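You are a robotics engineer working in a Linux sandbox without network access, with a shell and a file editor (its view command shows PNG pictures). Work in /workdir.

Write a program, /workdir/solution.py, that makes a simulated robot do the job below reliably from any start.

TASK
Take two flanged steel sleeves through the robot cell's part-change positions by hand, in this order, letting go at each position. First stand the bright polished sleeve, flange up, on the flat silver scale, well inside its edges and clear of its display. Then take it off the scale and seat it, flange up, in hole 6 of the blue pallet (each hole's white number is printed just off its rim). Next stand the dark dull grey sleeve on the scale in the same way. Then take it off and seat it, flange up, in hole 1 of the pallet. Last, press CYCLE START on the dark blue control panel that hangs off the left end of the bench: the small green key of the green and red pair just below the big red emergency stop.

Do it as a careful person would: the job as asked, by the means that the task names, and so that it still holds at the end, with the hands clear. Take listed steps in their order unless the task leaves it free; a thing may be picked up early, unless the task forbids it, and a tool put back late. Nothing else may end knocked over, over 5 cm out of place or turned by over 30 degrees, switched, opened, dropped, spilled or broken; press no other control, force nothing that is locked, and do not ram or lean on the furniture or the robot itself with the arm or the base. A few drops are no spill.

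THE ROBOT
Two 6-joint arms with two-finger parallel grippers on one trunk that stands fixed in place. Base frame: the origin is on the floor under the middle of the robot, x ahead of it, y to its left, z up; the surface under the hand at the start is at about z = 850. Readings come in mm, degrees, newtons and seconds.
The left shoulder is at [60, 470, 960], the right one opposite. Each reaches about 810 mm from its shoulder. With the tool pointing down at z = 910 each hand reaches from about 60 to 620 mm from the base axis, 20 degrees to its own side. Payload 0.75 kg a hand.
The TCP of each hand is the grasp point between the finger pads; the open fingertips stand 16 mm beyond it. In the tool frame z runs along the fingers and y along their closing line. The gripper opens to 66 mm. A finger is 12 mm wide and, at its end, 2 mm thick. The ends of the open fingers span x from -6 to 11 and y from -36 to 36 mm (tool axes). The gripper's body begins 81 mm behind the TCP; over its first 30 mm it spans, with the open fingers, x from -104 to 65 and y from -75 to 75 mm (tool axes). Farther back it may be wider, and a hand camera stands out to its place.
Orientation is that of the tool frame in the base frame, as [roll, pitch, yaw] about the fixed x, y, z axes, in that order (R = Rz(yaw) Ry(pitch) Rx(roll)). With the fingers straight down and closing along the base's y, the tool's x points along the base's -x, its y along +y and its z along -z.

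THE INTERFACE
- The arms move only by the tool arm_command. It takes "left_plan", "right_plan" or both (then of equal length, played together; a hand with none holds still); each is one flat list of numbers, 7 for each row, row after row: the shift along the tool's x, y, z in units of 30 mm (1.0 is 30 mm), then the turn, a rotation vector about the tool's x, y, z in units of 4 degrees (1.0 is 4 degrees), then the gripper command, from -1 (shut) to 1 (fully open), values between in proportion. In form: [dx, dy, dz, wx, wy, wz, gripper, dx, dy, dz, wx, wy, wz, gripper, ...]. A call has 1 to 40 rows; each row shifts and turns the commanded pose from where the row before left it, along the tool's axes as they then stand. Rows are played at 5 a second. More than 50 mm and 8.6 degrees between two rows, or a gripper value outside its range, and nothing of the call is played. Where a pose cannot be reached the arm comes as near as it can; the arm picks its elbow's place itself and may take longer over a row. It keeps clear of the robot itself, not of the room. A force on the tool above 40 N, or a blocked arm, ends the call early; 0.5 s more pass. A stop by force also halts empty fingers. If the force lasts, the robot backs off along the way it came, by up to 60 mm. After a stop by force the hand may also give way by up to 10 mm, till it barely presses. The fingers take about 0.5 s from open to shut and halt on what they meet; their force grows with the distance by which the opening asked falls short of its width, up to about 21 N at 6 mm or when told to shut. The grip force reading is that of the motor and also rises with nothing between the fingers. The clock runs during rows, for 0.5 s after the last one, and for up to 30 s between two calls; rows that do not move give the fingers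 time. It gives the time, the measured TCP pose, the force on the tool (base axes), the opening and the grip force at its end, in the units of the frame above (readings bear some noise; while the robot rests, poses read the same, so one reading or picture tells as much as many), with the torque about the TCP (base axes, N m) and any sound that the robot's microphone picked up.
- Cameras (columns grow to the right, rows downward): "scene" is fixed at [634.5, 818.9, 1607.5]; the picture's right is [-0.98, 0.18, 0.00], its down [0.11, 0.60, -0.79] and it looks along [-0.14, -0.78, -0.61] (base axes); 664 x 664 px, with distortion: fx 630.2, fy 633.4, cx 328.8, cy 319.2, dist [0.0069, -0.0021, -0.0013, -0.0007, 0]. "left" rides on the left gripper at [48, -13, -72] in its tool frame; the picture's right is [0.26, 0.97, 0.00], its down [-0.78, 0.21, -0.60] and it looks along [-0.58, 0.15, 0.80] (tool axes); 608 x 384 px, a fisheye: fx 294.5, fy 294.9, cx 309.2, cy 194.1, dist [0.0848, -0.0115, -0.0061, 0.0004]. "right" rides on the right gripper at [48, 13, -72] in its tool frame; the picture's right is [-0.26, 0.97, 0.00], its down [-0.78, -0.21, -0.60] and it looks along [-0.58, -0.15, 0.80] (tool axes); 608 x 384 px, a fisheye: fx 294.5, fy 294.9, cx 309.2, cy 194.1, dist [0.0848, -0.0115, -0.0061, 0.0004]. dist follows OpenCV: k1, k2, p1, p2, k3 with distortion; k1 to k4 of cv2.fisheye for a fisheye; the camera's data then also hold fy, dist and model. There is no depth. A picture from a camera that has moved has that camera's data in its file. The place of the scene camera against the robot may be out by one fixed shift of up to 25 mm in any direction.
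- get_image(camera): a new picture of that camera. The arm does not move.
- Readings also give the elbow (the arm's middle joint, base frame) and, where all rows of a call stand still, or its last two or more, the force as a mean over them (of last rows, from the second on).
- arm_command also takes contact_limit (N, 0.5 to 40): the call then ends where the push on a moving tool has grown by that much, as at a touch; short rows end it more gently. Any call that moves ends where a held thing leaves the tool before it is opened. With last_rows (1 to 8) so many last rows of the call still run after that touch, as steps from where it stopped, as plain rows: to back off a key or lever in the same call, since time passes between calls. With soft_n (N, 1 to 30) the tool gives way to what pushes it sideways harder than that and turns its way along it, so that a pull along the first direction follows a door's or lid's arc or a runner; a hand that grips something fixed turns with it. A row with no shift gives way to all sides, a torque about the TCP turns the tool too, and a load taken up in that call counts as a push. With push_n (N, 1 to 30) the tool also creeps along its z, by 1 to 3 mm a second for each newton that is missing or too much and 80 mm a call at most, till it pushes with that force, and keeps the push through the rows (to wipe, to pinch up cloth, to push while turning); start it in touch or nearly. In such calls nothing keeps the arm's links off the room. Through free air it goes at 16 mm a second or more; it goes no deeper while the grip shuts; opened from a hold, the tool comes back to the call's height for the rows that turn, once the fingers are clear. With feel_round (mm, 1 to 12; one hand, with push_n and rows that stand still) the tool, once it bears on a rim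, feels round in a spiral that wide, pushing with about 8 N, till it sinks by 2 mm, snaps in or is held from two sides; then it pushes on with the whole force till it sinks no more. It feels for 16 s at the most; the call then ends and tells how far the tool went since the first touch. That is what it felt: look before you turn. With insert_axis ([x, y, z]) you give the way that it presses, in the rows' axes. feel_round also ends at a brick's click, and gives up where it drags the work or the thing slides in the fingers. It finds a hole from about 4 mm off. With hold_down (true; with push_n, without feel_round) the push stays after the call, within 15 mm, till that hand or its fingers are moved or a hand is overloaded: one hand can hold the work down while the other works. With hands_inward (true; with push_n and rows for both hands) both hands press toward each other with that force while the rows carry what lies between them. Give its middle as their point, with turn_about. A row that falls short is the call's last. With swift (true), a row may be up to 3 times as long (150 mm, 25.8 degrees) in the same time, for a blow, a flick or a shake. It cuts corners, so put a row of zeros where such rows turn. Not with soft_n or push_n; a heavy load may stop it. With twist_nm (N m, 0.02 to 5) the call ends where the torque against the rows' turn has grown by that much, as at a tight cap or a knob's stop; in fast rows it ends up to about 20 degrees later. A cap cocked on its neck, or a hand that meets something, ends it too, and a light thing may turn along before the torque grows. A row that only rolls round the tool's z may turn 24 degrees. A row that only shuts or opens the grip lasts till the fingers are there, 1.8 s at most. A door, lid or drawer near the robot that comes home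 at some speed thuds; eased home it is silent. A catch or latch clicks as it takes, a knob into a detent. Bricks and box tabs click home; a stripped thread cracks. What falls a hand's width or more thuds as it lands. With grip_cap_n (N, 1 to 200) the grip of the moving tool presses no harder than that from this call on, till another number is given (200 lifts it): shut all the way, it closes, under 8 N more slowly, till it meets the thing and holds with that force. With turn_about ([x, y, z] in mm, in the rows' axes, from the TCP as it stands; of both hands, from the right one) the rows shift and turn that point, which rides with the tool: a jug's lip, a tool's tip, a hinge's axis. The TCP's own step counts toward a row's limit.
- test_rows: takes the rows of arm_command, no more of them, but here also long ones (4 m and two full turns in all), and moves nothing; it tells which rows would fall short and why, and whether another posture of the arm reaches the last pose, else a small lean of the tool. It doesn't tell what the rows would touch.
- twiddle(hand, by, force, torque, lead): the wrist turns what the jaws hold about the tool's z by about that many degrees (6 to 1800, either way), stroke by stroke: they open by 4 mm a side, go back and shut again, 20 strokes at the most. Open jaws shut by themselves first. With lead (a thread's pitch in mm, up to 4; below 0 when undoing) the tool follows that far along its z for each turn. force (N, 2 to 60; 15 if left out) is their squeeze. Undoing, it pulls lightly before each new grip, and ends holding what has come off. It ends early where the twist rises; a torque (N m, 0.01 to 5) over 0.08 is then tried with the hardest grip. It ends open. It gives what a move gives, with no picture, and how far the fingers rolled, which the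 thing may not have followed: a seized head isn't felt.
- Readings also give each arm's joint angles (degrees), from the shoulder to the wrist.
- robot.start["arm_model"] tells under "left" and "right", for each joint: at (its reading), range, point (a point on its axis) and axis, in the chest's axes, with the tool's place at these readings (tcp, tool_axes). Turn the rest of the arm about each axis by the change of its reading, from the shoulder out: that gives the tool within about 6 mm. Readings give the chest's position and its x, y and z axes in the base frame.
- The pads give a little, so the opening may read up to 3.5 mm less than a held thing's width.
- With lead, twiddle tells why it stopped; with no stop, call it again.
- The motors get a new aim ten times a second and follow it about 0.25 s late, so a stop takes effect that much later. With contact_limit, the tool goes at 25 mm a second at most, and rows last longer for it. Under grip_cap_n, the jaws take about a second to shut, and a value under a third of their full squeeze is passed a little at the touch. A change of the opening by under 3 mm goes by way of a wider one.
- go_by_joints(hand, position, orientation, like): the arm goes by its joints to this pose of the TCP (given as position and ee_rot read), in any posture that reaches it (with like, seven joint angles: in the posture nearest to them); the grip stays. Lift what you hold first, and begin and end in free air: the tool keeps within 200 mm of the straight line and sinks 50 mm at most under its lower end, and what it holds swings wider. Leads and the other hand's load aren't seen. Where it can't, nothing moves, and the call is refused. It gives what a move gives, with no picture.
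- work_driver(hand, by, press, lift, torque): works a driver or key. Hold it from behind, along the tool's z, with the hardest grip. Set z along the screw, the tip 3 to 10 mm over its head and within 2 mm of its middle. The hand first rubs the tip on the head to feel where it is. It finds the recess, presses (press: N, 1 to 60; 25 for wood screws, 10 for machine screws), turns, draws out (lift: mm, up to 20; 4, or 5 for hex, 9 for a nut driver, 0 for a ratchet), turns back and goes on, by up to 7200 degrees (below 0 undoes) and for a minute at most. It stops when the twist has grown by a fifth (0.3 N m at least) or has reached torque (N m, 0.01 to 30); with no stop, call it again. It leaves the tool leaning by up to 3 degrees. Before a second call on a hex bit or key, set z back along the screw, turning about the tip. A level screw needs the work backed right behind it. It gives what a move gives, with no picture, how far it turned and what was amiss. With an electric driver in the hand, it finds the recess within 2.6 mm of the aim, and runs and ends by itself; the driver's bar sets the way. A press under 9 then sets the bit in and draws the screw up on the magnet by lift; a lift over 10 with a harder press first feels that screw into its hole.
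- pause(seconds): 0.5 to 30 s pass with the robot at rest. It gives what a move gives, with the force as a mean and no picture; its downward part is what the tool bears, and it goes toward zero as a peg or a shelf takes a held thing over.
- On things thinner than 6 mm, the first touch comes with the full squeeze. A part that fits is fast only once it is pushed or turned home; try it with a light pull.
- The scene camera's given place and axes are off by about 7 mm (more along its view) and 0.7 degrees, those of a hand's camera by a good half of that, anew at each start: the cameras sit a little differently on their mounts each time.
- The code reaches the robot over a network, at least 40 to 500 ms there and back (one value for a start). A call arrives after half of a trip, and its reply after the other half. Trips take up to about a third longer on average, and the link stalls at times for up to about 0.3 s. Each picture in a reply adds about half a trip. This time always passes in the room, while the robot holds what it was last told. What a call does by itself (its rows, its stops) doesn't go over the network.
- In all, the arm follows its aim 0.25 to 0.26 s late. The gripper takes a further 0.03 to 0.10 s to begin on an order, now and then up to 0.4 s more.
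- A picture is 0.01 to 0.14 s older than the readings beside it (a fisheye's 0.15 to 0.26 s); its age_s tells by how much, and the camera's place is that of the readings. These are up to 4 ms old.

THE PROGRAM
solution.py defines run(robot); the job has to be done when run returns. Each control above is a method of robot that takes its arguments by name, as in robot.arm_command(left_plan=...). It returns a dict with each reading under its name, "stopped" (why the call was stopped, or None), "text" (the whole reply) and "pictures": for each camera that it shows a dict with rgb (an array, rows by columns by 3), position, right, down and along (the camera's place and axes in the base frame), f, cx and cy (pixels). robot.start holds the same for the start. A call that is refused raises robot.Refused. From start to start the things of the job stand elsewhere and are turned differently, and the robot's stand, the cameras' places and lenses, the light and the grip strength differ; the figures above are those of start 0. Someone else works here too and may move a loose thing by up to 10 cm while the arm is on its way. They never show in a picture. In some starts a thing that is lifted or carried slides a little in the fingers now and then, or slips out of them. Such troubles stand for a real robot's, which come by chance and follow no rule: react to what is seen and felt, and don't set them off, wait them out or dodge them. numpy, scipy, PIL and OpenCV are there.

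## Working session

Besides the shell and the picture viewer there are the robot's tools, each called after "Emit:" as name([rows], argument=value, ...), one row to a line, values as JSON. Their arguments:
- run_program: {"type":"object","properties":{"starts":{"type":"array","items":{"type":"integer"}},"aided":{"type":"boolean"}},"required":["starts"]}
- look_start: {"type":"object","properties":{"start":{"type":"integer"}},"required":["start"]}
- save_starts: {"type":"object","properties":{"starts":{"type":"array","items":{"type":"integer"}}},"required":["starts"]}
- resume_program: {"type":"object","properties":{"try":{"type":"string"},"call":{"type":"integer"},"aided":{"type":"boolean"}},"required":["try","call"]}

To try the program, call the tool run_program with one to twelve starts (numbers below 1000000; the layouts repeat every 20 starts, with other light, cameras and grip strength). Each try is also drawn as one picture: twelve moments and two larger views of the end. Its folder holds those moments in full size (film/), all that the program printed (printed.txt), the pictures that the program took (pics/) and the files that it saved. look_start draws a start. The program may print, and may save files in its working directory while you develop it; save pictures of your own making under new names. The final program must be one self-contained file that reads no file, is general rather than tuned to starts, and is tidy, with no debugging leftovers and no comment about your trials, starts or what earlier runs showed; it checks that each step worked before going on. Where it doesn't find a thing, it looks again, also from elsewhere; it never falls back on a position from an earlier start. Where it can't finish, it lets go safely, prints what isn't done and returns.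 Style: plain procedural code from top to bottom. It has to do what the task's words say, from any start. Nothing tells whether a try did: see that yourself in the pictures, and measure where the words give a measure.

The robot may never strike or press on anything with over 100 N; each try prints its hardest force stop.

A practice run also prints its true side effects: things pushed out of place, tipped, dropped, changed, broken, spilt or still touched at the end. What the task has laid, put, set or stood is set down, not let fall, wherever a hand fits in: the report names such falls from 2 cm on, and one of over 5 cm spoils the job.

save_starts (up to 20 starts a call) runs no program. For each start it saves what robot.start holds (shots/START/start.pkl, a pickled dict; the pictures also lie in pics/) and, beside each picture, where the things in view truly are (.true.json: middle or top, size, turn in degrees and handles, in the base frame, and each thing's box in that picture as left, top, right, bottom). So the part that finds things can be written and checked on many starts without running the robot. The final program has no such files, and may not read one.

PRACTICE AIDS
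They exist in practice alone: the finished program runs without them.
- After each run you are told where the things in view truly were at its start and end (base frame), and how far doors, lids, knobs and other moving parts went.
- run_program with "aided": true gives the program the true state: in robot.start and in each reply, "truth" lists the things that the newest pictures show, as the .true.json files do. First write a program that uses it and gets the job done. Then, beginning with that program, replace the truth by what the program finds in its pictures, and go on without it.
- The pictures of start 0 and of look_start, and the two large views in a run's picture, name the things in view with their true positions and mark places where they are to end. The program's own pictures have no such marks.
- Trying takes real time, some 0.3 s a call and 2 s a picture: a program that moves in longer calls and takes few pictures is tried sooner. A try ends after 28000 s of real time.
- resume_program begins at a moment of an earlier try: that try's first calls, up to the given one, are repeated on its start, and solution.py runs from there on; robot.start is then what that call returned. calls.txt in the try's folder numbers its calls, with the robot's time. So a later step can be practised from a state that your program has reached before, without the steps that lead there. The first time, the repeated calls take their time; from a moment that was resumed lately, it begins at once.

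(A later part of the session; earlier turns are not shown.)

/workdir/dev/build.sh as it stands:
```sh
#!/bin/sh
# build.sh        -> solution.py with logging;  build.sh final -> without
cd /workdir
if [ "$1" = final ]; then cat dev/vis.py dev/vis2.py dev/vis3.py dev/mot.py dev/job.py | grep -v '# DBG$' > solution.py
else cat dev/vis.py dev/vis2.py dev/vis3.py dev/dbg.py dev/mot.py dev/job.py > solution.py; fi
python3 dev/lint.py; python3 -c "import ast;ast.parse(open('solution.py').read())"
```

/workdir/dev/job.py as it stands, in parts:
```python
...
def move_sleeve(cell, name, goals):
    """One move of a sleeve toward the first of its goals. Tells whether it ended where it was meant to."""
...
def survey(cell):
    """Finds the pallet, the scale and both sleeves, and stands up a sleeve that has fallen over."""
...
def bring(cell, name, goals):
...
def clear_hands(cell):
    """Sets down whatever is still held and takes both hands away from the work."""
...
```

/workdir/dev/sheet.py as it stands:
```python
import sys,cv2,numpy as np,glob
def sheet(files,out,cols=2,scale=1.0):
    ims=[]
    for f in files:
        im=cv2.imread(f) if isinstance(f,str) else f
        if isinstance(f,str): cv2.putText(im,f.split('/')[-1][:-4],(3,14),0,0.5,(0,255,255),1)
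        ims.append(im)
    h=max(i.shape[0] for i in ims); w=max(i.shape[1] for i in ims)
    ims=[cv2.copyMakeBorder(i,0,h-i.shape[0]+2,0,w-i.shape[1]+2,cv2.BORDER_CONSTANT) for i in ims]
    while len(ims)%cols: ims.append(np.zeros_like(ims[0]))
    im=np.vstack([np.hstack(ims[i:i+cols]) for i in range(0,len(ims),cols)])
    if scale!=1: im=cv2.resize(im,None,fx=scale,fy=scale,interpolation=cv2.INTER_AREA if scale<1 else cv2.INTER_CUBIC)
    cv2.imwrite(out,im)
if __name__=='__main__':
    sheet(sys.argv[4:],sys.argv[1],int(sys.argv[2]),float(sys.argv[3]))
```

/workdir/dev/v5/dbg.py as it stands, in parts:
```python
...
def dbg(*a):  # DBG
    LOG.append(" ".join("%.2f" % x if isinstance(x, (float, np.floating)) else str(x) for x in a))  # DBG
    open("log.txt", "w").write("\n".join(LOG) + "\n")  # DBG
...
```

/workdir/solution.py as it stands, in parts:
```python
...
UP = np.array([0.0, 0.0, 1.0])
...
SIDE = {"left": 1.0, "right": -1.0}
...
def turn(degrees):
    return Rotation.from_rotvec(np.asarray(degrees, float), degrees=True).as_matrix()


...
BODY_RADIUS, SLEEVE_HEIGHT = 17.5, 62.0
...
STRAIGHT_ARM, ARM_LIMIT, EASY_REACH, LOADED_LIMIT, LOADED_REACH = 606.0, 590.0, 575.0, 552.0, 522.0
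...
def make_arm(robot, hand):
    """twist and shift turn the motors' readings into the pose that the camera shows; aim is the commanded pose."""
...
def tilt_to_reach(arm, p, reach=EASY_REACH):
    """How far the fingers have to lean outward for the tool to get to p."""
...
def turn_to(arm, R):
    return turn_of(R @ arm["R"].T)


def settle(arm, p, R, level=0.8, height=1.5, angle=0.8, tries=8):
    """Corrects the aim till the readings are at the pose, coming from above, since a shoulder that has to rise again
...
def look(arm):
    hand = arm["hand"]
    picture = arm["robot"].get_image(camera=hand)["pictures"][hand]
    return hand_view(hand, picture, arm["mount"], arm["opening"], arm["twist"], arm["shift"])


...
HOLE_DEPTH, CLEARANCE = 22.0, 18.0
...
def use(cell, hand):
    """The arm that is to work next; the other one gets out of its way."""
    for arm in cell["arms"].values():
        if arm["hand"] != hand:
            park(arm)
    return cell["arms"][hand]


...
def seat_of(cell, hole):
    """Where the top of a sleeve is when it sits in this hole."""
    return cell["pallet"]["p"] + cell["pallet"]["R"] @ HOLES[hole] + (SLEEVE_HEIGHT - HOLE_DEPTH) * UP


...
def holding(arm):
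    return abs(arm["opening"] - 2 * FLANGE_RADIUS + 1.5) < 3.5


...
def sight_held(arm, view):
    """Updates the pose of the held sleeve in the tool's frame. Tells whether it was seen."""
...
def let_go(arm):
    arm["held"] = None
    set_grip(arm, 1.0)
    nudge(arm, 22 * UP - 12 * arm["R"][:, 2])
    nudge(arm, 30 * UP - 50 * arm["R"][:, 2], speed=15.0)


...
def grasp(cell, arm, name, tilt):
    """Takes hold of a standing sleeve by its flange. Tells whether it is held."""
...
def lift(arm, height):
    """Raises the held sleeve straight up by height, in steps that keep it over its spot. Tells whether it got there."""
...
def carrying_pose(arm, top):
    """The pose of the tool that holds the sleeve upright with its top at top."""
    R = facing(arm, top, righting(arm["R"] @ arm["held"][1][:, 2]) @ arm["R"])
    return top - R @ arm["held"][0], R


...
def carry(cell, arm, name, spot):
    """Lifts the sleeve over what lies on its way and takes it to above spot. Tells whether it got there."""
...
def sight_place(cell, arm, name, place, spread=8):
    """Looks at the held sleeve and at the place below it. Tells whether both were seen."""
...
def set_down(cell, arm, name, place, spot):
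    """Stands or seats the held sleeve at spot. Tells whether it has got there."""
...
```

View /workdir/dev/z.png

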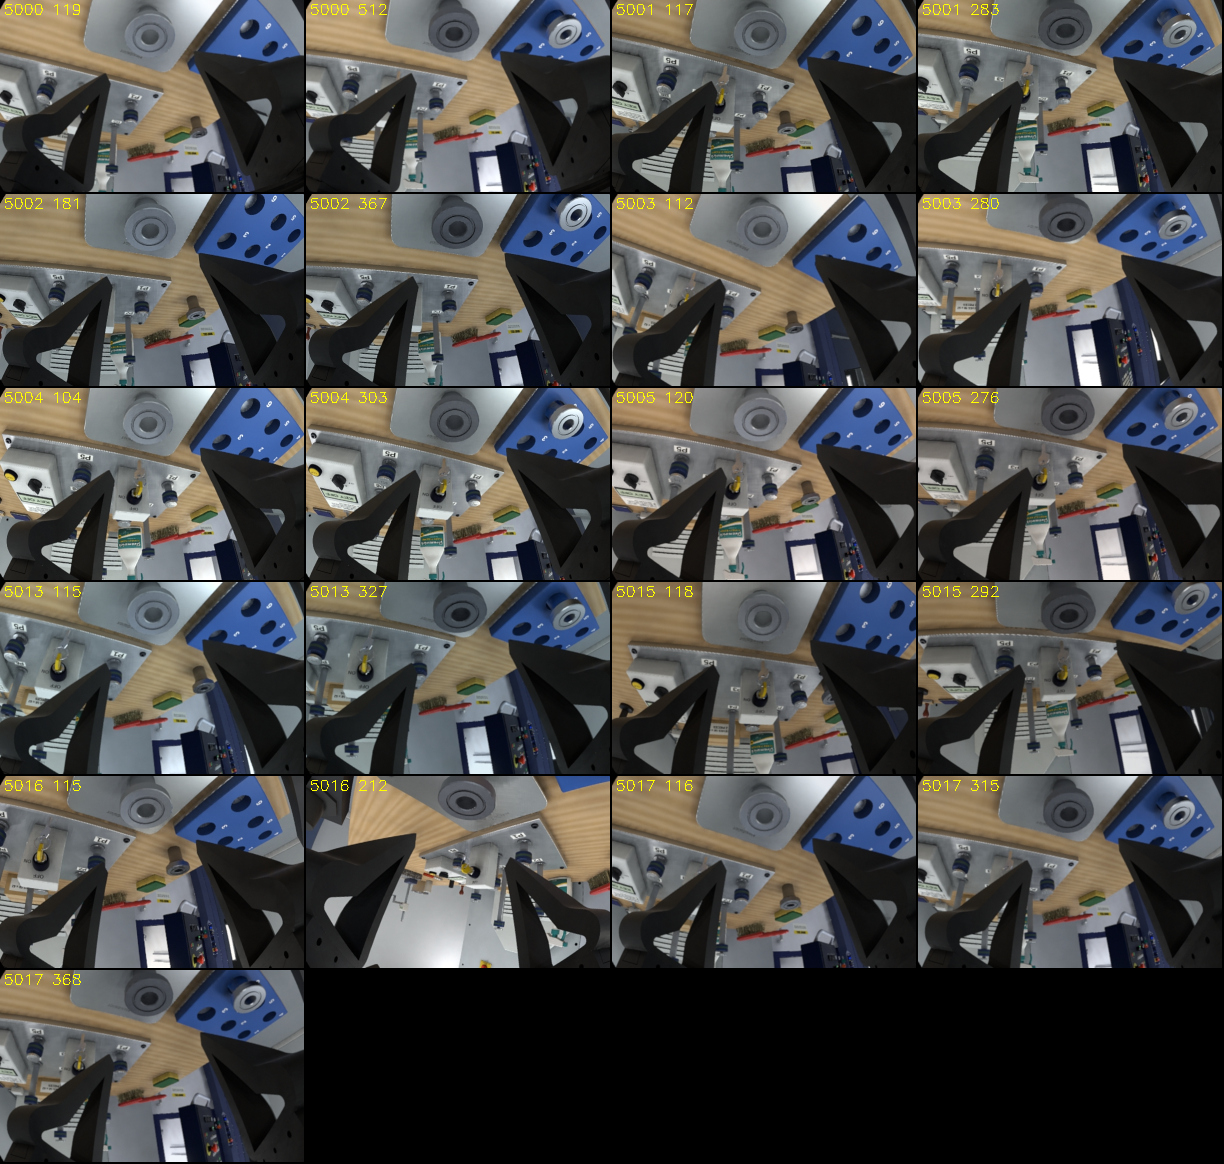

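```bash
cd /workdir; cat > dev/why.py <<'E'
import sys,glob,os,cv2; sys.path.insert(0,'/workdir/dev')
from sheet import sheet
ims=[]
for d in sys.argv[1:]:
    F=sorted(glob.glob(d+'/pics/*.png'),key=lambda f:int(os.path.basename(f).split('_')[0]))
    for i,f in enumerate(F):
        n=int(os.path.basename(f).split('_')[0])
        if 'scene' in f and n>1:
            for g in F[i-2:i+1]:
                im=cv2.imread(g)
                im=cv2.resize(im[150:400,230:626],(304,192),interpolation=cv2.INTER_AREA) if 'scene' in g else cv2.resize(im,(304,192),interpolation=cv2.INTER_AREA)
                cv2.putText(im,d[-4:]+' '+os.path.basename(g)[:-4],(3,14),0,0.5,(0,255,255),1); ims.append(im)
sheet(ims,'/workdir/dev/z.png',3)
E
python3 dev/why.py runs/027_*
```

```text
(no output)
```

View /workdir/dev/z.png

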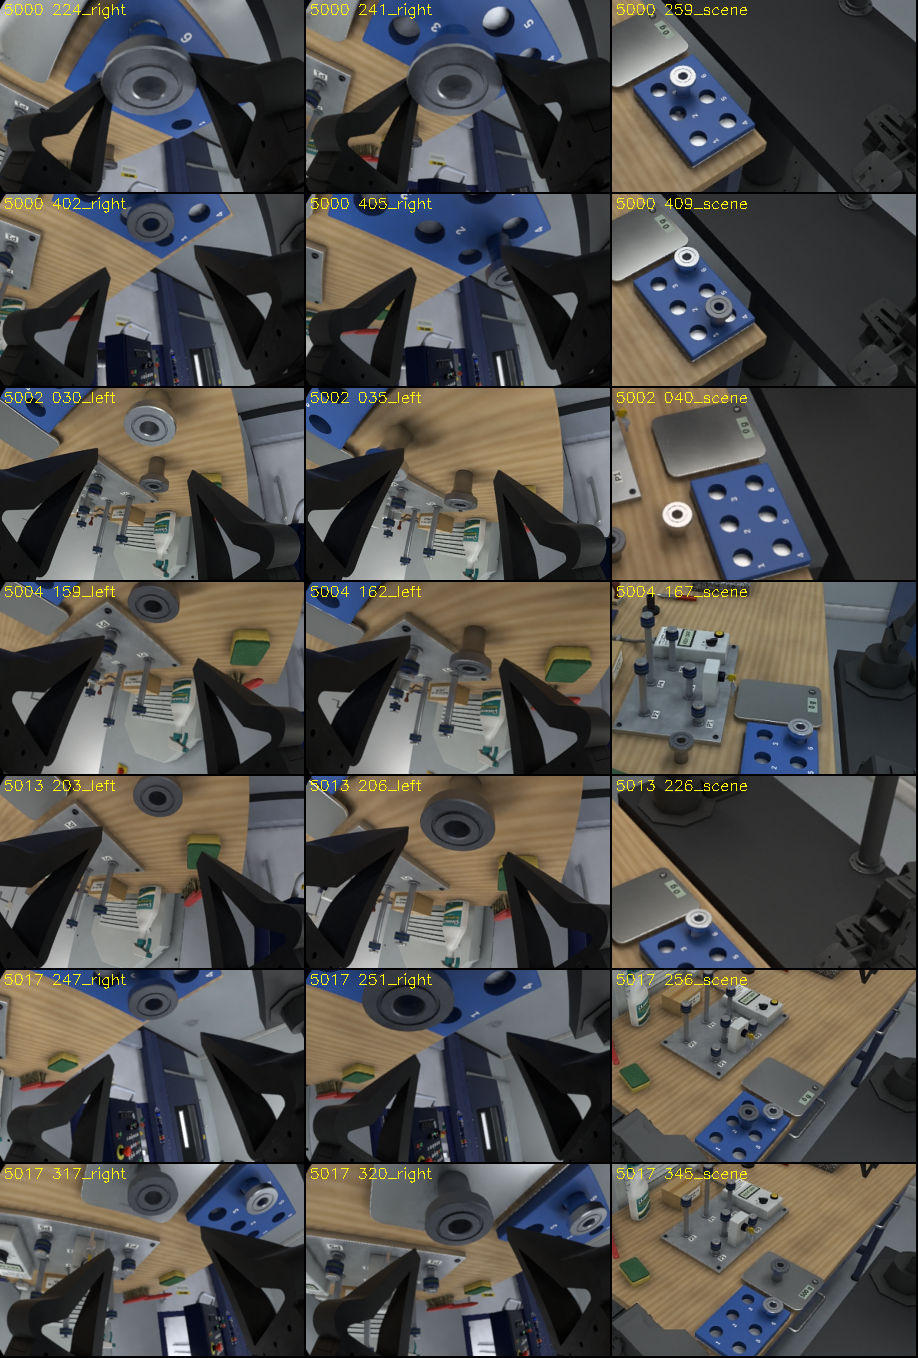

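```bash
cd /workdir; ls runs/027_start5000/pics/*.png | sed 's/.*\///; s/.png//; s/_right/r/; s/_left/l/; s/_scene/S/' | awk '$0+0>115 && $0+0<335' | tr '\n' ' '; echo; for x in "5013 206 226" "5017 320 345"; do set -- $x; awk -v a=$2 -v b=$3 '$1>=a && $1<=b {printf "%.1f%s ", $2-t, substr($4,1,1)} {t=$2}' runs/027_start$1/calls.txt; echo; done; python3 - <<'E'
import sys,glob,os,cv2; sys.path.insert(0,'/workdir/dev')
from sheet import sheet
F=[f for f in sorted(glob.glob('/workdir/runs/027_start5000/pics/*right.png')) if 140<int(os.path.basename(f)[:3])<245]
ims=[]
for f in F:
    im=cv2.resize(cv2.imread(f)[0:260,120:480],(252,182),interpolation=cv2.INTER_AREA); cv2.putText(im,os.path.basename(f)[:3],(3,14),0,0.5,(0,255,255),1); ims.append(im)
sheet(ims,'/workdir/dev/z.png',4)
E
```

```text
119r 122r 125r 142r 145r 147r 163r 167r 172r 189r 192r 199r 216r 220r 224r 241r 259S 262r 266r 273l 276l 281l 283l 287l 305l 311l 317l 333l 
0.1g 7.8a 1.1a 0.1g 4.0a 1.1a 0.1g 4.4a 1.1a 0.1g 4.9a 1.3a 0.2g 3.2a 1.0a 1.5a 1.2a 1.3a 1.2a 1.2a 1.3a 
1.3a 0.5g 5.1a 1.6a 0.3g 3.4a 1.3a 1.2a 1.3a 1.7a 1.5a 1.5a 1.4a 1.6a 1.4a 1.5a 1.5a 1.4a 1.5a 1.5a 1.5a 1.5a 4.8a 2.1a 0.4g 3.1a 
```

View /workdir/dev/z.png

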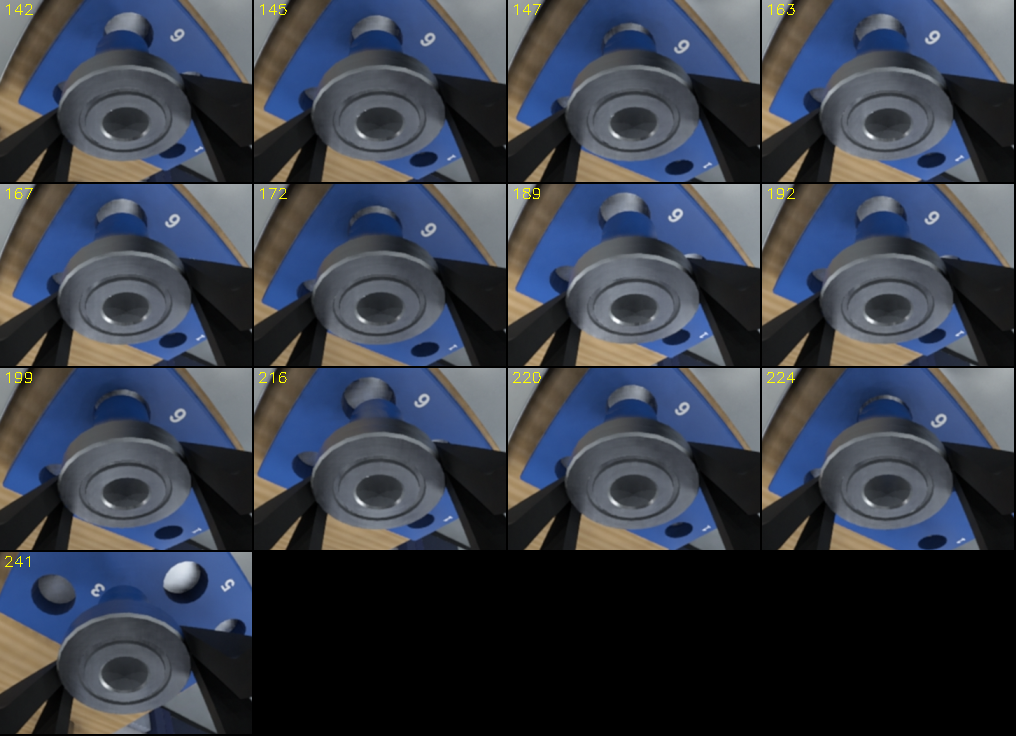

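```bash
cd /workdir; grep -n "def set_down" -A 24 dev/job.py; cat > dev/exp9.py <<'E'


plain_lower = lower
def lower(arm, goal, R, beyond=12.0):
    def truth(s):
        T = arm["robot"].get_image(camera="scene")["truth"]
        t = [t for t in T if t["name"] == "polished sleeve"]
        dbg("EVENT", s, t and (t[0]["centre"], t[0].get("tilt"), {k: v for k, v in t[0].items() if k not in ("name", "centre", "tilt", "box", "size")}), "believed", arm["p"] + arm["R"] @ (arm["held"][0] - 31 * arm["held"][1][:, 2]) - CELL[0]["pallet"]["p"], (arm["R"] @ arm["held"][1][:, 2]) * 57.3)
    truth("before")
    short = plain_lower(arm, goal, R, beyond)
    truth("after %.1f" % short)
    return short


CELL = []
def run(robot):
    cell = dict(robot=robot, arms={hand: make_arm(robot, hand) for hand in SIDE}, scene_shift=np.zeros(3), sleeves={}, mishaps=[], set_at={})
    CELL.append(cell)
    survey(cell)
    bring(cell, "polished", ("scale", 6))
    move_sleeve(cell, "polished", (6,))
    clear_hands(cell)
E
sh dev/build.sh; cat dev/exp9.py >> solution.py
```

```text
446:def set_down(cell, arm, name, place, spot):
447-    """Stands or seats the held sleeve at spot. Tells whether it has got there."""
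448-    depth = HOLE_DEPTH if place in HOLES else 0.0
449-    hovers = ((20, 1.0), (9, 1.0), (7, 0.8)) if depth else ((12, 2.0),)
450-    for _ in range(4):
451-        for gap, exactness in hovers:
452-            if not holding(arm) or not (sight_place(cell, arm, name, place) or place == "pallet"):
453-                return False
454-            settle(arm, *carrying_pose(arm, spot + (depth + gap) * UP), exactness, 4.0, tries=6)
455-        short = lower(arm, *carrying_pose(arm, spot))
456-        dbg("short", short)  # DBG
457-        if abs(short) < (7 if depth else 11) and holding(arm):
458-            cell["sleeves"][name], cell["set_at"][name] = spot, place
459-            return True
460-        lift(arm, depth + CLEARANCE - short)
461-    return False
462-
463-
464-def nearest_spot(cell, arm, name, place):
465-    return min(spots_at(cell, name, place), key=lambda spot: np.linalg.norm(spot[0] - arm["shoulder"]) + 8 * spot[1])[0]
466-
467-
468-def move_sleeve(cell, name, goals):
469-    """One move of a sleeve toward the first of its goals. Tells whether it ended where it was meant to."""
470-    hand, tilt, spot, place = plan_move(cell, name, goals)
```

Emit:
run_program(starts=[5000], aided=true)

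```text
start 5000: the program ran to its end; ended at 351 s after 226 calls; force stops 0; side effects: none; picture: runs/028_start5000/film.png
truly, at the start (base frame, mm): polished sleeve middle [483.0, 124.0, 881.0], turned -126.0 degrees; bench scale pan top [379.0, -190.0, 868.0], turned -90.0 degrees; pallet nest 6 top [311.0, -38.0, 858.0], turned -90.0 degrees; dull sleeve middle [627.0, 99.0, 881.0], turned -159.0 degrees; pallet nest 1 top [391.0, 118.0, 858.0], turned -90.0 degrees; cycle start key middle [830.0, 374.0, 1118.0], slid to -0.0 (shut 0.0, open 2.0); bench scale tare button middle [275.0, -245.0, 869.0], slid to -0.0 (shut 0.0, open 2.0); path clear button middle [590.0, -488.0, 916.0], slid to -0.0 (shut 0.0, open 4.0); path selector middle [605.0, -435.0, 919.0], turned to 40.0 degrees (shut 0.0, open 120.0); fixture key middle [537.0, -240.0, 941.0], turned -90.0 degrees; fixture key ring middle [521.0, -240.0, 930.0], turned to 0.0 degrees (shut 0.0, open 360.0); touch pad five middle [585.0, -340.0, 911.0], slid to -0.0 (shut 0.0, open 5.0); plain spare fixture key middle [521.0, -240.0, 909.0], turned to 0.0 degrees (shut 0.0, open 80.0); bench scale middle [361.0, -190.0, 859.0], turned -90.0 degrees; parts pallet middle [351.0, 40.0, 865.0], turned -90.0 degrees
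truly, at the end (base frame, mm): polished sleeve middle [309.0, -40.0, 889.0], turned -139.0 degrees; bench scale pan top [379.0, -190.0, 868.0], turned -90.0 degrees; pallet nest 6 top [311.0, -38.0, 858.0], turned -90.0 degrees; dull sleeve middle [627.0, 99.0, 881.0], turned -159.0 degrees; pallet nest 1 top [391.0, 118.0, 858.0], turned -90.0 degrees; cycle start key middle [830.0, 374.0, 1118.0], slid to -0.0 (shut 0.0, open 2.0); bench scale tare button middle [275.0, -245.0, 869.0], slid to -0.0 (shut 0.0, open 2.0); path clear button middle [590.0, -488.0, 916.0], slid to -0.0 (shut 0.0, open 4.0); path selector middle [605.0, -435.0, 919.0], turned to 40.0 degrees (shut 0.0, open 120.0); fixture key middle [537.0, -240.0, 941.0], turned -90.0 degrees; touch pad five middle [585.0, -340.0, 911.0], slid to -0.0 (shut 0.0, open 5.0); fixture key switch middle [551.0, -240.0, 941.0], turned to -0.0 degrees (shut 0.0, open 90.0); plain spare fixture key middle [521.0, -240.0, 909.0], turned to 0.0 degrees (shut 0.0, open 80.0); bench scale middle [361.0, -190.0, 859.0], turned -90.0 degrees; touch pad six middle [705.0, -360.0, 991.0], slid to -0.0 (shut 0.0, open 5.0); touch pad three middle [635.0, -240.0, 961.0], slid to -0.0 (shut 0.0, open 5.0)
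truly, parts that move: cycle start key slides from 0 (shut) to 2 (open) mm: -0 at the start, -0 to -0 on the way, -0 at the end; bench scale tare button slides from 0 (shut) to 2 (open) mm: -0 at the start, -0 to -0 on the way, -0 at the end; path clear button slides from 0 (shut) to 4 (open) mm: -0 at the start, -0 to -0 on the way, -0 at the end; path selector turns from 0 (shut) to 120 (open) degrees: 40 at the start, 40 to 40 on the way, 40 at the end; fixture key ring turns from 0 (shut) to 360 (open) degrees: 0 at the start, 0 to 0 on the way, 0 at the end; touch pad five slides from 0 (shut) to 5 (open) mm: -0 at the start, -0 to -0 on the way, -0 at the end; plain spare fixture key turns from 0 (shut) to 80 (open) degrees: 0 at the start, 0 to 0 on the way, 0 at the end; touch pad one slides from 0 (shut) to 5 (open) mm: -0 at the start, -0 to -0 on the way, -0 at the end
```

```bash
cd /workdir; cp dev/v5/solution.py solution.py; n=$(grep -n "^PLAN" runs/028_start5000/log.txt | tail -1 | cut -d: -f1); sed -n "$n,\$p" runs/028_start5000/log.txt | sed 's/  */ /g; s/\[ /[/g' | grep -v "lift\|look " | cut -c1-170 | head -75
```

```text
PLAN polished [374.5 -190.9 928.4] scale -> right 15.00 [309.9 -38.6 918.5] 6 None
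 sight [374.5 -190.9 928.3] [-0. 0.5 0.1] sh 0.69 n 224 off [-0. -0. -0.1]
 align scale [359. -189.8 867. ] [-0. -0.6 0.2] sh 0.93 n 112 off [1.7 0. -0.3]
 settled 3 [-0.6 -0.6 -0.2] lag [-0.1 1.5 2.8]
 sight [373.7 -190.8 927.6] [0.1 -0.3 -0.1] sh 0.88 n 237 off [0.1 0.1 -1.1]
 settled 3 [-0.4 -0.2 0.8] lag [2.1 -0.8 2.5]
grasp off [0.3 0.1 -0.9] reach 403.39
opening 55.60
carried [311. -40.9 968.2] lag [-0.5 -4.7 -10.1] 55.60 reach 482.96
 held [309.2 -43.7 973.1] [2. -2. 18.3] sh 0.89 n 219 tool [-0.3 -0.2 -5.9]
 align 6 [346.7 40.2 879.1] [-0.1 0.2 0.1] sh 0.85 n 86 off [-3. 0.7 0.6]
 settled 1 [-0.4 -0.3 -3.4] lag [-0.1 -4.4 -9.5]
 held [309. -39.6 962.6] [0.2 -0.2 18.3] sh 0.90 n 219 tool [-0.4 -0.3 -5.8]
 align 6 [348.4 38.7 880.8] [-0.7 0.6 -0. ] sh 0.84 n 122 off [-1.3 -0.9 2.4]
 settled 1 [-0.1 -0.3 -2.5] lag [0.1 -4.1 -9.1]
 held [308.6 -39.8 951. ] [-0.1 -0.1 17.9] sh 0.89 n 219 tool [-0.4 -0.3 -5.8]
 align 6 [349.3 39.5 878.7] [0.1 0.3 0.2] sh 0.88 n 121 off [-0.5 0. 0.3]
 settled 3 [-0.6 0.4 -1.2] lag [1.3 -0.4 -3.9]
EVENT before ([309.0, -40.0, 922.0], 0, {'yaw': -139.0, 'foot_top_z': [891.0, 953.0]}) believed [-39.2 -78.6 39.2] [-0. 0.2 57.3]
 lower [-0.6 0.4 -30.2] lag [1.3 -0.4 -3.9] [2.8 1.3 1.3] 55.60
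 lower [-0.1 1.1 -26.1] lag [1.1 -1.3 -4. ] [2.5 2. 1.9] 55.60
 lower [0.4 1. -21.5] lag [0.7 -1.8 -4.6] [2.6 4.8 2. ] 55.60
 lower [-0.6 -0.2 -19.2] lag [1.4 -1.2 -2.9] [5.3 6.5 6.3] 55.60
 lower [-0.8 -0.5 -19. ] lag [1.9 -0.7 0.9] [1.4 0.7 6.9] 55.60
 lower [-1.5 -1.7 -18.3] lag [2.6 0.5 4.2] [3.1 3.2 9.4] 55.60
EVENT after 18.3 ([310.0, -38.0, 910.0], 3, {'yaw': -139.0, 'foot_top_z': [878.0, 943.0]}) believed [-38. -76. 27.3] [-0.6 -0.9 57.3]
short 18.32
 held [310.4 -37.9 960.4] [2. -1.7 16.8] sh 0.89 n 221 tool [0.3 -0.3 -4.9]
 align 6 [350.3 39.8 878.2] [0.1 -0.1 0.1] sh 0.87 n 119 off [0.6 0.3 -0.3]
 settled 5 [0. -0.8 -1.7] lag [0.8 -1.2 -4.6]
 held [308.4 -39.2 960.6] [0.4 0. 17.3] sh 0.89 n 221 tool [0.3 -0.3 -4.9]
 align 6 [349.5 39.6 877.7] [-0. -0.1 0.2] sh 0.90 n 122 off [-0.2 0. -0.7]
 settled 1 [0.6 0.5 -3.2] lag [0.2 -1.7 -4.1]
 held [307.7 -40.5 951.6] [0.2 0.2 17.6] sh 0.89 n 221 tool [0.3 -0.3 -4.9]
 align 6 [349.2 39.3 878.9] [0.1 0.3 0.1] sh 0.93 n 120 off [-0.5 -0.2 0.5]
 settled 1 [-0. 0.4 0.3] lag [0.2 -2.1 -5.3]
EVENT before ([308.0, -41.0, 921.0], 2, {'yaw': -139.0, 'foot_top_z': [889.0, 953.0]}) believed [-39.8 -78.7 37.7] [0.1 0.5 57.3]
 lower [-0. 0.4 -28.7] lag [0.2 -2.1 -5.3] [0. -1.5 0.3] 55.60
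 lower [-0.9 -0.2 -25.7] lag [1.1 -1.8 -4.3] [1.3 2.4 2. ] 55.60
 lower [-0.9 -0. -21.4] lag [1.7 -1.8 -4.6] [1.6 2.8 2. ] 55.60
 lower [-1.2 -0. -18.5] lag [2.5 -1.8 -3.5] [1.8 2.3 5.3] 55.60
 lower [-2.4 -1.9 -17.4] lag [4.4 0.1 -0.6] [6.1 10.6 9. ] 55.60
EVENT after 17.4 ([310.0, -39.0, 910.0], 4, {'yaw': -139.0, 'foot_top_z': [876.0, 943.0]}) believed [-37.2 -76. 26.4] [-0.3 -0.5 57.3]
short 17.41
 held [311.2 -37.4 951.2] [2.3 -2. 17. ] sh 0.86 n 221 tool [2.2 -0.4 1.9]
 align 6 [350.6 39.8 878.7] [0.2 0.1 0.2] sh 0.90 n 130 off [0.9 0.2 0.2]
 settled 4 [-0.1 -1. -2.5] lag [0.6 -1.4 -4.5]
 held [308.7 -39.1 961.8] [0. 0. 16.1] sh 0.87 n 222 tool [2.2 -0.4 1.9]
 align 6 [349.5 39.7 877.8] [-0.1 -0. 0.2] sh 0.93 n 127 off [-0.2 0.2 -0.7]
 settled 1 [0. 0.1 -3.9] lag [0.5 -1.5 -3.5]
 held [308.1 -40.1 952.4] [0.2 0.1 16. ] sh 0.88 n 221 tool [2.2 -0.4 1.8]
 align 6 [349.3 39.4 878.8] [-0. 0.1 0.1] sh 0.97 n 133 off [-0.4 -0.1 0.3]
 settled 1 [-0.4 -0.2 -1.6] lag [1. -1.3 -3. ]
EVENT before ([309.0, -40.0, 922.0], 1, {'yaw': -139.0, 'foot_top_z': [891.0, 954.0]}) believed [-39.3 -78. 39.6] [-0. 0.1 57.3]
 lower [-0.4 -0.2 -30.6] lag [1. -1.3 -3. ] [1.4 2.6 2.1] 55.80
 lower [0.1 0.6 -26.3] lag [0.7 -2. -3.3] [1.8 3. 2.5] 55.80
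 lower [-0. 0.6 -22. ] lag [0.8 -2.3 -3.6] [2.2 3.5 2.2] 55.80
 lower [-0.5 0.1 -18.6] lag [1.3 -2.2 -3. ] [5.3 7.4 8.1] 55.80
 lower [-1.3 -0.6 -18.1] lag [2.4 -1.6 0.5] [1.3 2.2 7.7] 55.80
 lower [-1.5 -0.9 -18. ] lag [2.6 -1.3 4.4] [2.4 2.8 9.8] 55.80
EVENT after 18.0 ([310.0, -39.0, 910.0], 4, {'yaw': -140.0, 'foot_top_z': [877.0, 943.0]}) believed [-38.1 -76.9 27. ] [-0.3 -0.6 57.3]
short 17.98
 held [309.7 -38.3 961.9] [0.3 0.7 15.9] sh 0.87 n 222 tool [2. -0.4 1.8]
 align 6 [350.3 39.7 878.8] [0. -0. 0.2] sh 0.93 n 127 off [0.6 0.2 0.4]
 settled 2 [-0.3 -0.4 -2.3] lag [3.6 -0.2 -27.4]
 held [309.1 -39.4 961.7] [0.3 -0.4 16.4] sh 0.88 n 222 tool [2. -0.4 1.7]
 align 6 [349.9 39.4 878.3] [-0. 0. 0.2] sh 0.92 n 129 off [0.2 -0.2 -0.2]
 settled 6 [-0.5 0.6 0.9] lag [-0.5 -4.1 -9.5]
 held [308.8 -40.4 947.9] [-0.1 0.3 16.1] sh 0.89 n 222 tool [2. -0.4 1.7]
 align 6 [348.9 39.5 878.2] [0.1 -0.1 0.2] sh 0.95 n 132 off [-0.8 0. -0.3]
 NOT settled [0.9 0.7 3.2] [0.5 -0.4 -0.1] lag [-0.2 -3.1 -27.7]
EVENT before ([307.0, -41.0, 917.0], 2, {'yaw': -139.0, 'foot_top_z': [885.0, 949.0]}) believed [-40.9 -79.1 34.8] [0.4 0.5 57.3]
 lower [0.9 0.7 -25.8] lag [-0.2 -3.1 -27.7] [-1.6 -1.6 -11.4] 55.80
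 lower [-0.9 -2.3 -25.3] lag [1.1 -0.5 -24.2] [11.1 19.9 -3.4] 55.80
 lower [0.6 -1.4 -22.5] lag [0.1 -0. -23. ] [8.4 15.7 -3.7] 55.80
```

```bash
cd /workdir; cat > dev/exp10.py <<'E'


def probe(cell, arm, name, hole):
    spot = seat_of(cell, hole)
    carry(cell, arm, name, spot)
    def truth():
        T = arm["robot"].get_image(camera="scene")["truth"]
        return [t for t in T if t["name"] == name + " sleeve"]
    nest = np.array([t for t in arm["robot"].start["truth"] if t["name"] == f"pallet nest {hole}"][0]["top"])
    for k in range(7):
        offset = (3.5, 4.5)[k % 2] * turn(k * 360 / 7 * UP)[:, 0]
        for gap, exactness in ((20, 1.0), (8, 0.8)):
            if not holding(arm) or not sight_place(cell, arm, name, hole):
                return False
            settle(arm, *carrying_pose(arm, spot + offset + (HOLE_DEPTH + gap) * UP), exactness, 4.0, tries=6)
        t = truth()
        goal, R = carrying_pose(arm, spot + offset)
        p0, f0, held = arm["p"], arm["force"], arm["held"]
        short = lower(arm, goal, R)
        drift, df, swing = arm["p"] - goal, arm["force"] - f0, -turn_to(arm, R)
        sight_held(arm, look(arm))
        lean = (R @ arm["held"][1][:, 2] - R @ held[1][:, 2]) * 57.3
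        dbg("EVENT", arm["hand"][0], "bias", offset[:2], "true", t and (np.array(t[0]["centre"]) - nest)[:2], "short %.0f" % short, "drift", drift[:2], "dF", df[:2], "lean", lean[:2], "tool lean", np.cross(swing, UP)[:2])
        lift(arm, HOLE_DEPTH + CLEARANCE - short)
    return True


def run(robot):
    cell = dict(robot=robot, arms={hand: make_arm(robot, hand) for hand in SIDE}, scene_shift=np.zeros(3), sleeves={}, mishaps=[], set_at={})
    survey(cell)
    for hand, hole in (("left", 1), ("right", 6)):
        for _ in range(3):
            arm = use(cell, hand)
            if grasp(cell, arm, "polished", max(18, tilt_to_reach(arm, cell["sleeves"]["polished"], LOADED_REACH))):
                break
            survey(cell)
        if probe(cell, arm, "polished", hole):
            rest = cell["pallet"]["p"] + [0, -39, SLEEVE_HEIGHT]
            carry(cell, arm, "polished", rest) and set_down(cell, arm, "polished", "pallet", rest)
        let_go(arm)
        survey(cell)
    clear_hands(cell)
E
sh dev/build.sh; cat dev/exp10.py >> solution.py
```

```text
(no output)
```

Emit:
run_program(starts=[200,201,204], aided=true)

```text
start 200: the program ran to its end; ended at 669 s after 482 calls; force stops 0; side effects: none; picture: runs/029_start200/film.png
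truly, at the start (base frame, mm): polished sleeve middle [483.0, 124.0, 881.0], turned -126.0 degrees; bench scale pan top [379.0, -190.0, 868.0], turned -90.0 degrees; pallet nest 6 top [311.0, -38.0, 858.0], turned -90.0 degrees; dull sleeve middle [627.0, 99.0, 881.0], turned -159.0 degrees; pallet nest 1 top [391.0, 118.0, 858.0], turned -90.0 degrees; cycle start key middle [830.0, 374.0, 1118.0], slid to -0.0 (shut 0.0, open 2.0); bench scale tare button middle [275.0, -245.0, 869.0], slid to -0.0 (shut 0.0, open 2.0); path clear button middle [590.0, -488.0, 916.0], slid to -0.0 (shut 0.0, open 4.0); path selector middle [605.0, -435.0, 919.0], turned to 40.0 degrees (shut 0.0, open 120.0); fixture key middle [537.0, -240.0, 941.0], turned -90.0 degrees; fixture key ring middle [521.0, -240.0, 930.0], turned to 0.0 degrees (shut 0.0, open 360.0); touch pad five middle [585.0, -340.0, 911.0], slid to -0.0 (shut 0.0, open 5.0); fixture key switch middle [551.0, -240.0, 941.0], turned to -0.0 degrees (shut 0.0, open 90.0); plain spare fixture key middle [521.0, -240.0, 909.0], turned to 0.0 degrees (shut 0.0, open 80.0); parts pallet middle [351.0, 40.0, 865.0], turned -90.0 degrees; bench scale middle [361.0, -190.0, 859.0], turned -90.0 degrees
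truly, at the end (base frame, mm): polished sleeve middle [351.0, 1.0, 911.0], turned -117.0 degrees; bench scale pan top [379.0, -190.0, 868.0], turned -90.0 degrees; pallet nest 6 top [311.0, -38.0, 858.0], turned -90.0 degrees; dull sleeve middle [627.0, 99.0, 881.0], turned -159.0 degrees; pallet nest 1 top [391.0, 118.0, 858.0], turned -90.0 degrees; bench scale tare button middle [275.0, -245.0, 869.0], slid to -0.0 (shut 0.0, open 2.0); path clear button middle [590.0, -488.0, 916.0], slid to -0.0 (shut 0.0, open 4.0); path selector middle [605.0, -435.0, 919.0], turned to 40.0 degrees (shut 0.0, open 120.0); fixture key middle [537.0, -240.0, 941.0], turned -90.0 degrees; fixture key ring middle [521.0, -240.0, 930.0], turned to 0.0 degrees (shut 0.0, open 360.0); touch pad five middle [585.0, -340.0, 911.0], slid to -0.0 (shut 0.0, open 5.0); fixture key switch middle [551.0, -240.0, 941.0], turned to -0.0 degrees (shut 0.0, open 90.0); plain spare fixture key middle [521.0, -240.0, 909.0], turned to 0.0 degrees (shut 0.0, open 80.0); bench scale middle [361.0, -190.0, 859.0], turned -90.0 degrees
truly, parts that move: cycle start key slides from 0 (shut) to 2 (open) mm: -0 at the start, -0 to -0 on the way, -0 at the end; bench scale tare button slides from 0 (shut) to 2 (open) mm: -0 at the start, -0 to -0 on the way, -0 at the end; path clear button slides from 0 (shut) to 4 (open) mm: -0 at the start, -0 to -0 on the way, -0 at the end; path selector turns from 0 (shut) to 120 (open) degrees: 40 at the start, 40 to 40 on the way, 40 at the end; fixture key ring turns from 0 (shut) to 360 (open) degrees: 0 at the start, 0 to 0 on the way, 0 at the end; touch pad five slides from 0 (shut) to 5 (open) mm: -0 at the start, -0 to -0 on the way, -0 at the end;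 fixture key switch turns from 0 (shut) to 90 (open) degrees: -0 at the start, -0 to -0 on the way, -0 at the end; plain spare fixture key turns from 0 (shut) to 80 (open) degrees: 0 at the start, 0 to 0 on the way, 0 at the end

start 201: the program ran to its end; ended at 802 s after 488 calls; force stops 0; side effects: none; picture: runs/029_start201/film.png
truly, at the start (base frame, mm): polished sleeve middle [450.0, 53.0, 881.0], turned 16.0 degrees; bench scale pan top [368.0, -176.0, 868.0], turned -90.0 degrees; pallet nest 6 top [300.0, -24.0, 858.0], turned -90.0 degrees; dull sleeve middle [626.0, 37.0, 881.0], turned -142.0 degrees; pallet nest 1 top [380.0, 132.0, 858.0], turned -90.0 degrees; cycle start key middle [780.0, 424.0, 1118.0], slid to -0.0 (shut 0.0, open 2.0); path clear button middle [540.0, -438.0, 916.0], slid to -0.0 (shut 0.0, open 4.0); path selector middle [555.0, -385.0, 919.0], turned to 40.0 degrees (shut 0.0, open 120.0); bench scale tare button middle [264.0, -231.0, 869.0], slid to -0.0 (shut 0.0, open 2.0); touch pad five middle [535.0, -290.0, 911.0], slid to -0.0 (shut 0.0, open 5.0); fixture key middle [487.0, -190.0, 941.0], turned -90.0 degrees; fixture key ring middle [471.0, -190.0, 930.0], turned to 0.0 degrees (shut 0.0, open 360.0); fixture key switch middle [501.0, -190.0, 941.0], turned to -0.0 degrees (shut 0.0, open 90.0); plain spare fixture key middle [471.0, -190.0, 909.0], turned to 0.0 degrees (shut 0.0, open 80.0); bench scale middle [350.0, -176.0, 859.0], turned -90.0 degrees; touch pad six middle [655.0, -310.0, 991.0], slid to -0.0 (shut 0.0, open 5.0)
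truly, at the end (base frame, mm): polished sleeve middle [343.0, 15.0, 911.0], turned 15.0 degrees; bench scale pan top [368.0, -176.0, 868.0], turned -90.0 degrees; pallet nest 6 top [300.0, -24.0, 858.0], turned -90.0 degrees; dull sleeve middle [626.0, 37.0, 881.0], turned -142.0 degrees; pallet nest 1 top [380.0, 132.0, 858.0], turned -90.0 degrees; path clear button middle [540.0, -438.0, 916.0], slid to -0.0 (shut 0.0, open 4.0); path selector middle [555.0, -385.0, 919.0], turned to 40.0 degrees (shut 0.0, open 120.0); bench scale tare button middle [264.0, -231.0, 869.0], slid to -0.0 (shut 0.0, open 2.0); touch pad five middle [535.0, -290.0, 911.0], slid to -0.0 (shut 0.0, open 5.0); fixture key middle [487.0, -190.0, 941.0], turned -90.0 degrees; fixture key ring middle [471.0, -190.0, 930.0], turned to 0.0 degrees (shut 0.0, open 360.0); fixture key switch middle [501.0, -190.0, 941.0], turned to -0.0 degrees (shut 0.0, open 90.0); plain spare fixture key middle [471.0, -190.0, 909.0], turned to 0.0 degrees (shut 0.0, open 80.0); bench scale middle [350.0, -176.0, 859.0], turned -90.0 degrees; touch pad six middle [655.0, -310.0, 991.0], slid to -0.0 (shut 0.0, open 5.0); control emergency stop middle [745.0, 421.0, 1192.0], slid to 0.0 (shut 0.0, open 6.0)
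truly, parts that move: cycle start key slides from 0 (shut) to 2 (open) mm: -0 at the start, -0 to -0 on the way, -0 at the end; path clear button slides from 0 (shut) to 4 (open) mm: -0 at the start, -0 to -0 on the way, -0 at the end; path selector turns from 0 (shut) to 120 (open) degrees: 40 at the start, 40 to 40 on the way, 40 at the end; bench scale tare button slides from 0 (shut) to 2 (open) mm: -0 at the start, -0 to -0 on the way, -0 at the end; touch pad five slides from 0 (shut) to 5 (open) mm: -0 at the start, -0 to -0 on the way, -0 at the end; fixture key ring turns from 0 (shut) to 360 (open) degrees: 0 at the start, 0 to 0 on the way, 0 at the end; fixture key switch turns from 0 (shut) to 90 (open) degrees: -0 at the start, -0 to -0 on the way, -0 at the end; plain spare fixture key turns from 0 (shut) to 80 (open) degrees: 0 at the start, 0 to 0 on the way, 0 at the end

start 204: the program ran to its end; ended at 975 s after 595 calls; force stops 0; side effects: none; picture: runs/029_start204/film.png
truly, at the start (base frame, mm): polished sleeve middle [412.0, 131.0, 881.0], turned -147.0 degrees; bench scale pan top [368.0, -262.0, 868.0], turned -90.0 degrees; pallet nest 6 top [300.0, -110.0, 858.0], turned -90.0 degrees; dull sleeve middle [491.0, 14.0, 881.0], turned -54.0 degrees; pallet nest 1 top [380.0, 46.0, 858.0], turned -90.0 degrees; cycle start key middle [780.0, 374.0, 1118.0], slid to -0.0 (shut 0.0, open 2.0); bench scale tare button middle [264.0, -317.0, 869.0], slid to -0.0 (shut 0.0, open 2.0); path clear button middle [540.0, -488.0, 916.0], slid to -0.0 (shut 0.0, open 4.0); path selector middle [555.0, -435.0, 919.0], turned to 40.0 degrees (shut 0.0, open 120.0); fixture key middle [487.0, -240.0, 941.0], turned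 -90.0 degrees; touch pad five middle [535.0, -340.0, 911.0], slid to -0.0 (shut 0.0, open 5.0); bench scale middle [350.0, -262.0, 859.0], turned -90.0 degrees; plain spare fixture key middle [471.0, -240.0, 909.0], turned to 0.0 degrees (shut 0.0, open 80.0); touch pad six middle [655.0, -360.0, 991.0], slid to -0.0 (shut 0.0, open 5.0); touch pad three middle [585.0, -240.0, 961.0], slid to -0.0 (shut 0.0, open 5.0)
truly, at the end (base frame, mm): polished sleeve middle [340.0, -71.0, 911.0], turned 43.0 degrees; bench scale pan top [368.0, -262.0, 868.0], turned -90.0 degrees; pallet nest 6 top [300.0, -110.0, 858.0], turned -90.0 degrees; dull sleeve middle [491.0, 14.0, 881.0], turned -54.0 degrees; pallet nest 1 top [379.0, 46.0, 858.0], turned -90.0 degrees; cycle start key middle [780.0, 374.0, 1118.0], slid to -0.0 (shut 0.0, open 2.0); bench scale tare button middle [264.0, -317.0, 869.0], slid to -0.0 (shut 0.0, open 2.0); path clear button middle [540.0, -488.0, 916.0], slid to -0.0 (shut 0.0, open 4.0); path selector middle [555.0, -435.0, 919.0], turned to 40.0 degrees (shut 0.0, open 120.0); fixture key middle [487.0, -240.0, 941.0], turned -90.0 degrees; touch pad five middle [535.0, -340.0, 911.0], slid to -0.0 (shut 0.0, open 5.0); bench scale middle [350.0, -262.0, 859.0], turned -90.0 degrees; fixture key switch middle [501.0, -240.0, 941.0], turned to -0.0 degrees (shut 0.0, open 90.0); plain spare fixture key middle [471.0, -240.0, 909.0], turned to 0.0 degrees (shut 0.0, open 80.0); touch pad six middle [655.0, -360.0, 991.0], slid to -0.0 (shut 0.0, open 5.0); touch pad three middle [585.0, -240.0, 961.0], slid to -0.0 (shut 0.0, open 5.0)
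truly, parts that move: cycle start key slides from 0 (shut) to 2 (open) mm: -0 at the start, -0 to -0 on the way, -0 at the end; bench scale tare button slides from 0 (shut) to 2 (open) mm: -0 at the start, -0 to -0 on the way, -0 at the end; path clear button slides from 0 (shut) to 4 (open) mm: -0 at the start, -0 to -0 on the way, -0 at the end; path selector turns from 0 (shut) to 120 (open) degrees: 40 at the start, 40 to 40 on the way, 40 at the end; touch pad five slides from 0 (shut) to 5 (open) mm: -0 at the start, -0 to -0 on the way, -0 at the end; plain spare fixture key turns from 0 (shut) to 80 (open) degrees: 0 at the start, 0 to 0 on the way, 0 at the end; touch pad six slides from 0 (shut) to 5 (open) mm: -0 at the start, -0 to -0 on the way, -0 at the end; touch pad three slides from 0 (shut) to 5 (open) mm: -0 at the start, -0 to -0 on the way, -0 at the end
```

```bash
cd /workdir; cp dev/v5/solution.py solution.py; for d in runs/029_*; do echo $d; grep "^EVENT . bias" $d/log.txt | sed 's/EVENT //; s/  */ /g; s/\[ /[/g; s/ \]/]/g; s/ dF \[[^]]*\]//; s/ tool lean.*//'; done
```

```text
runs/029_start200
l bias [3.5 0.] true [2. 0.] short -1 drift [1.1 -0.8] lean [0.7 -0.8]
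l bias [2.8 3.5] true [1. 5.] short 21 drift [1.9 -2.6] lean [2.9 -2.9]
l bias [-0.8 3.4] true [-3. 4.] short 20 drift [1.5 -2.5] lean [3.5 -3.3]
l bias [-4.1 2.] true [-5. 3.] short 21 drift [1.5 -3.1] lean [3.5 -3.2]
l bias [-3.2 -1.5] true [-5. -2.] short 21 drift [1.3 -2.3] lean [1.3 -1.2]
l bias [-1. -4.4] true [-2. -4.] short 21 drift [0.8 -1.5] lean [0.5 -0.4]
l bias [2.2 -2.7] true [0. -2.] short -1 drift [1. -0.1] lean [0.4 -0.4]
r bias [3.5 0.] true [3. -1.] short -3 drift [-0.1 0.5] lean [0.4 0.6]
r bias [2.8 3.5] true [1. 2.] short 19 drift [2.2 2.2] lean [2.2 0.9]
r bias [-0.8 3.4] true [-2. 3.] short 20 drift [0.5 0.7] lean [-0. -0.3]
r bias [-4.1 2.] true [-5. 1.] short 19 drift [2. 0.3] lean [1.2 -0.7]
r bias [-3.2 -1.5] true [-5. -2.] short 18 drift [2.1 1.6] lean [3. 0.6]
r bias [-1. -4.4] true [-3. -5.] short 20 drift [0.5 1.9] lean [0.1 2.4]
r bias [2.2 -2.7] true [1. -3.] short 19 drift [-0.2 4.3] lean [0.4 5.8]
runs/029_start201
l bias [3.5 0.] true [2. 1.] short -0 drift [0.2 -1.3] lean [0.3 -1.4]
l bias [2.8 3.5] true [2. 4.] short 22 drift [1. -2.3] lean [1.4 -1.9]
l bias [-0.8 3.4] true [-1. 5.] short 19 drift [2.8 -2.8] lean [4. -4.1]
l bias [-4.1 2.] true [-5. 3.] short 20 drift [2.4 -0.8] lean [2.8 -2.4]
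l bias [-3.2 -1.5] true [-4. -1.] short 21 drift [2.4 -1.6] lean [2.3 -1.8]
l bias [-1. -4.4] true [-2. -3.] short -0 drift [1. 0.6] lean [0.9 -0.6]
l bias [2.2 -2.7] true [1. 0.] short 21 drift [1.1 -0.8] lean [0.1 -0.2]
r bias [3.5 0.] true [3. -2.] short -1 drift [0.3 1.] lean [0.4 0.8]
r bias [2.8 3.5] true [3. 2.] short 20 drift [1.9 1.6] lean [0.5 0.6]
r bias [-0.8 3.4] true [-1. 3.] short 18 drift [2.5 2.] lean [2.4 2.6]
r bias [-4.1 2.] true [-5. 0.] short 18 drift [3.4 1.8] lean [3.3 3.3]
r bias [-3.2 -1.5] true [-4. -3.] short 18 drift [3.2 3.1] lean [5. 5.4]
r bias [-1. -4.4] true [-2. -6.] short 19 drift [2.6 2.3] lean [2.9 3.5]
r bias [2.2 -2.7] true [2. -4.] short 20 drift [0.9 1.3] lean [2.4 2.9]
runs/029_start204
l bias [3.5 0.] true [4. 0.] short 22 drift [0.7 -1.4] lean [0.1 -0.4]
l bias [2.8 3.5] true [3. 5.] short 22 drift [0.5 -1.1] lean [0.1 -0.4]
l bias [-0.8 3.4] true [0. 4.] short 21 drift [0.5 -4.8] lean [2.8 -6.8]
l bias [-4.1 2.] true [-4. 3.] short 0 drift [1.4 -2.4] lean [0.3 -0.7]
l bias [-3.2 -1.5] true [-3. -1.] short -0 drift [0.8 -1.9] lean [0.5 -1.]
l bias [-1. -4.4] true [-1. -4.] short 22 drift [0.9 -1.7] lean [0.4 -0.9]
l bias [2.2 -2.7] true [2. -2.] short 22 drift [1.7 -0.3] lean [0. -0.]
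r bias [3.5 0.] true [2. -1.] short 20 drift [1.3 1.2] lean [0.1 0.1]
r bias [2.8 3.5] true [2. 1.] short 19 drift [1.3 1.3] lean [0.5 0.8]
r bias [-0.8 3.4] true [-1. 2.] short -3 drift [0.4 1.3] lean [-0. -0.]
r bias [-4.1 2.] true [-5. 1.] short 19 drift [1. 1.2] lean [0.1 0.1]
r bias [-3.2 -1.5] true [-4. -3.] short 19 drift [0.2 1.4] lean [1.1 1.8]
r bias [-1. -4.4] true [-3. -5.] short 19 drift [1.2 2.7] lean [2. 3.5]
r bias [2.2 -2.7] true [1. -5.] short 21 drift [1.6 1.7] lean [0.8 1.5]
```

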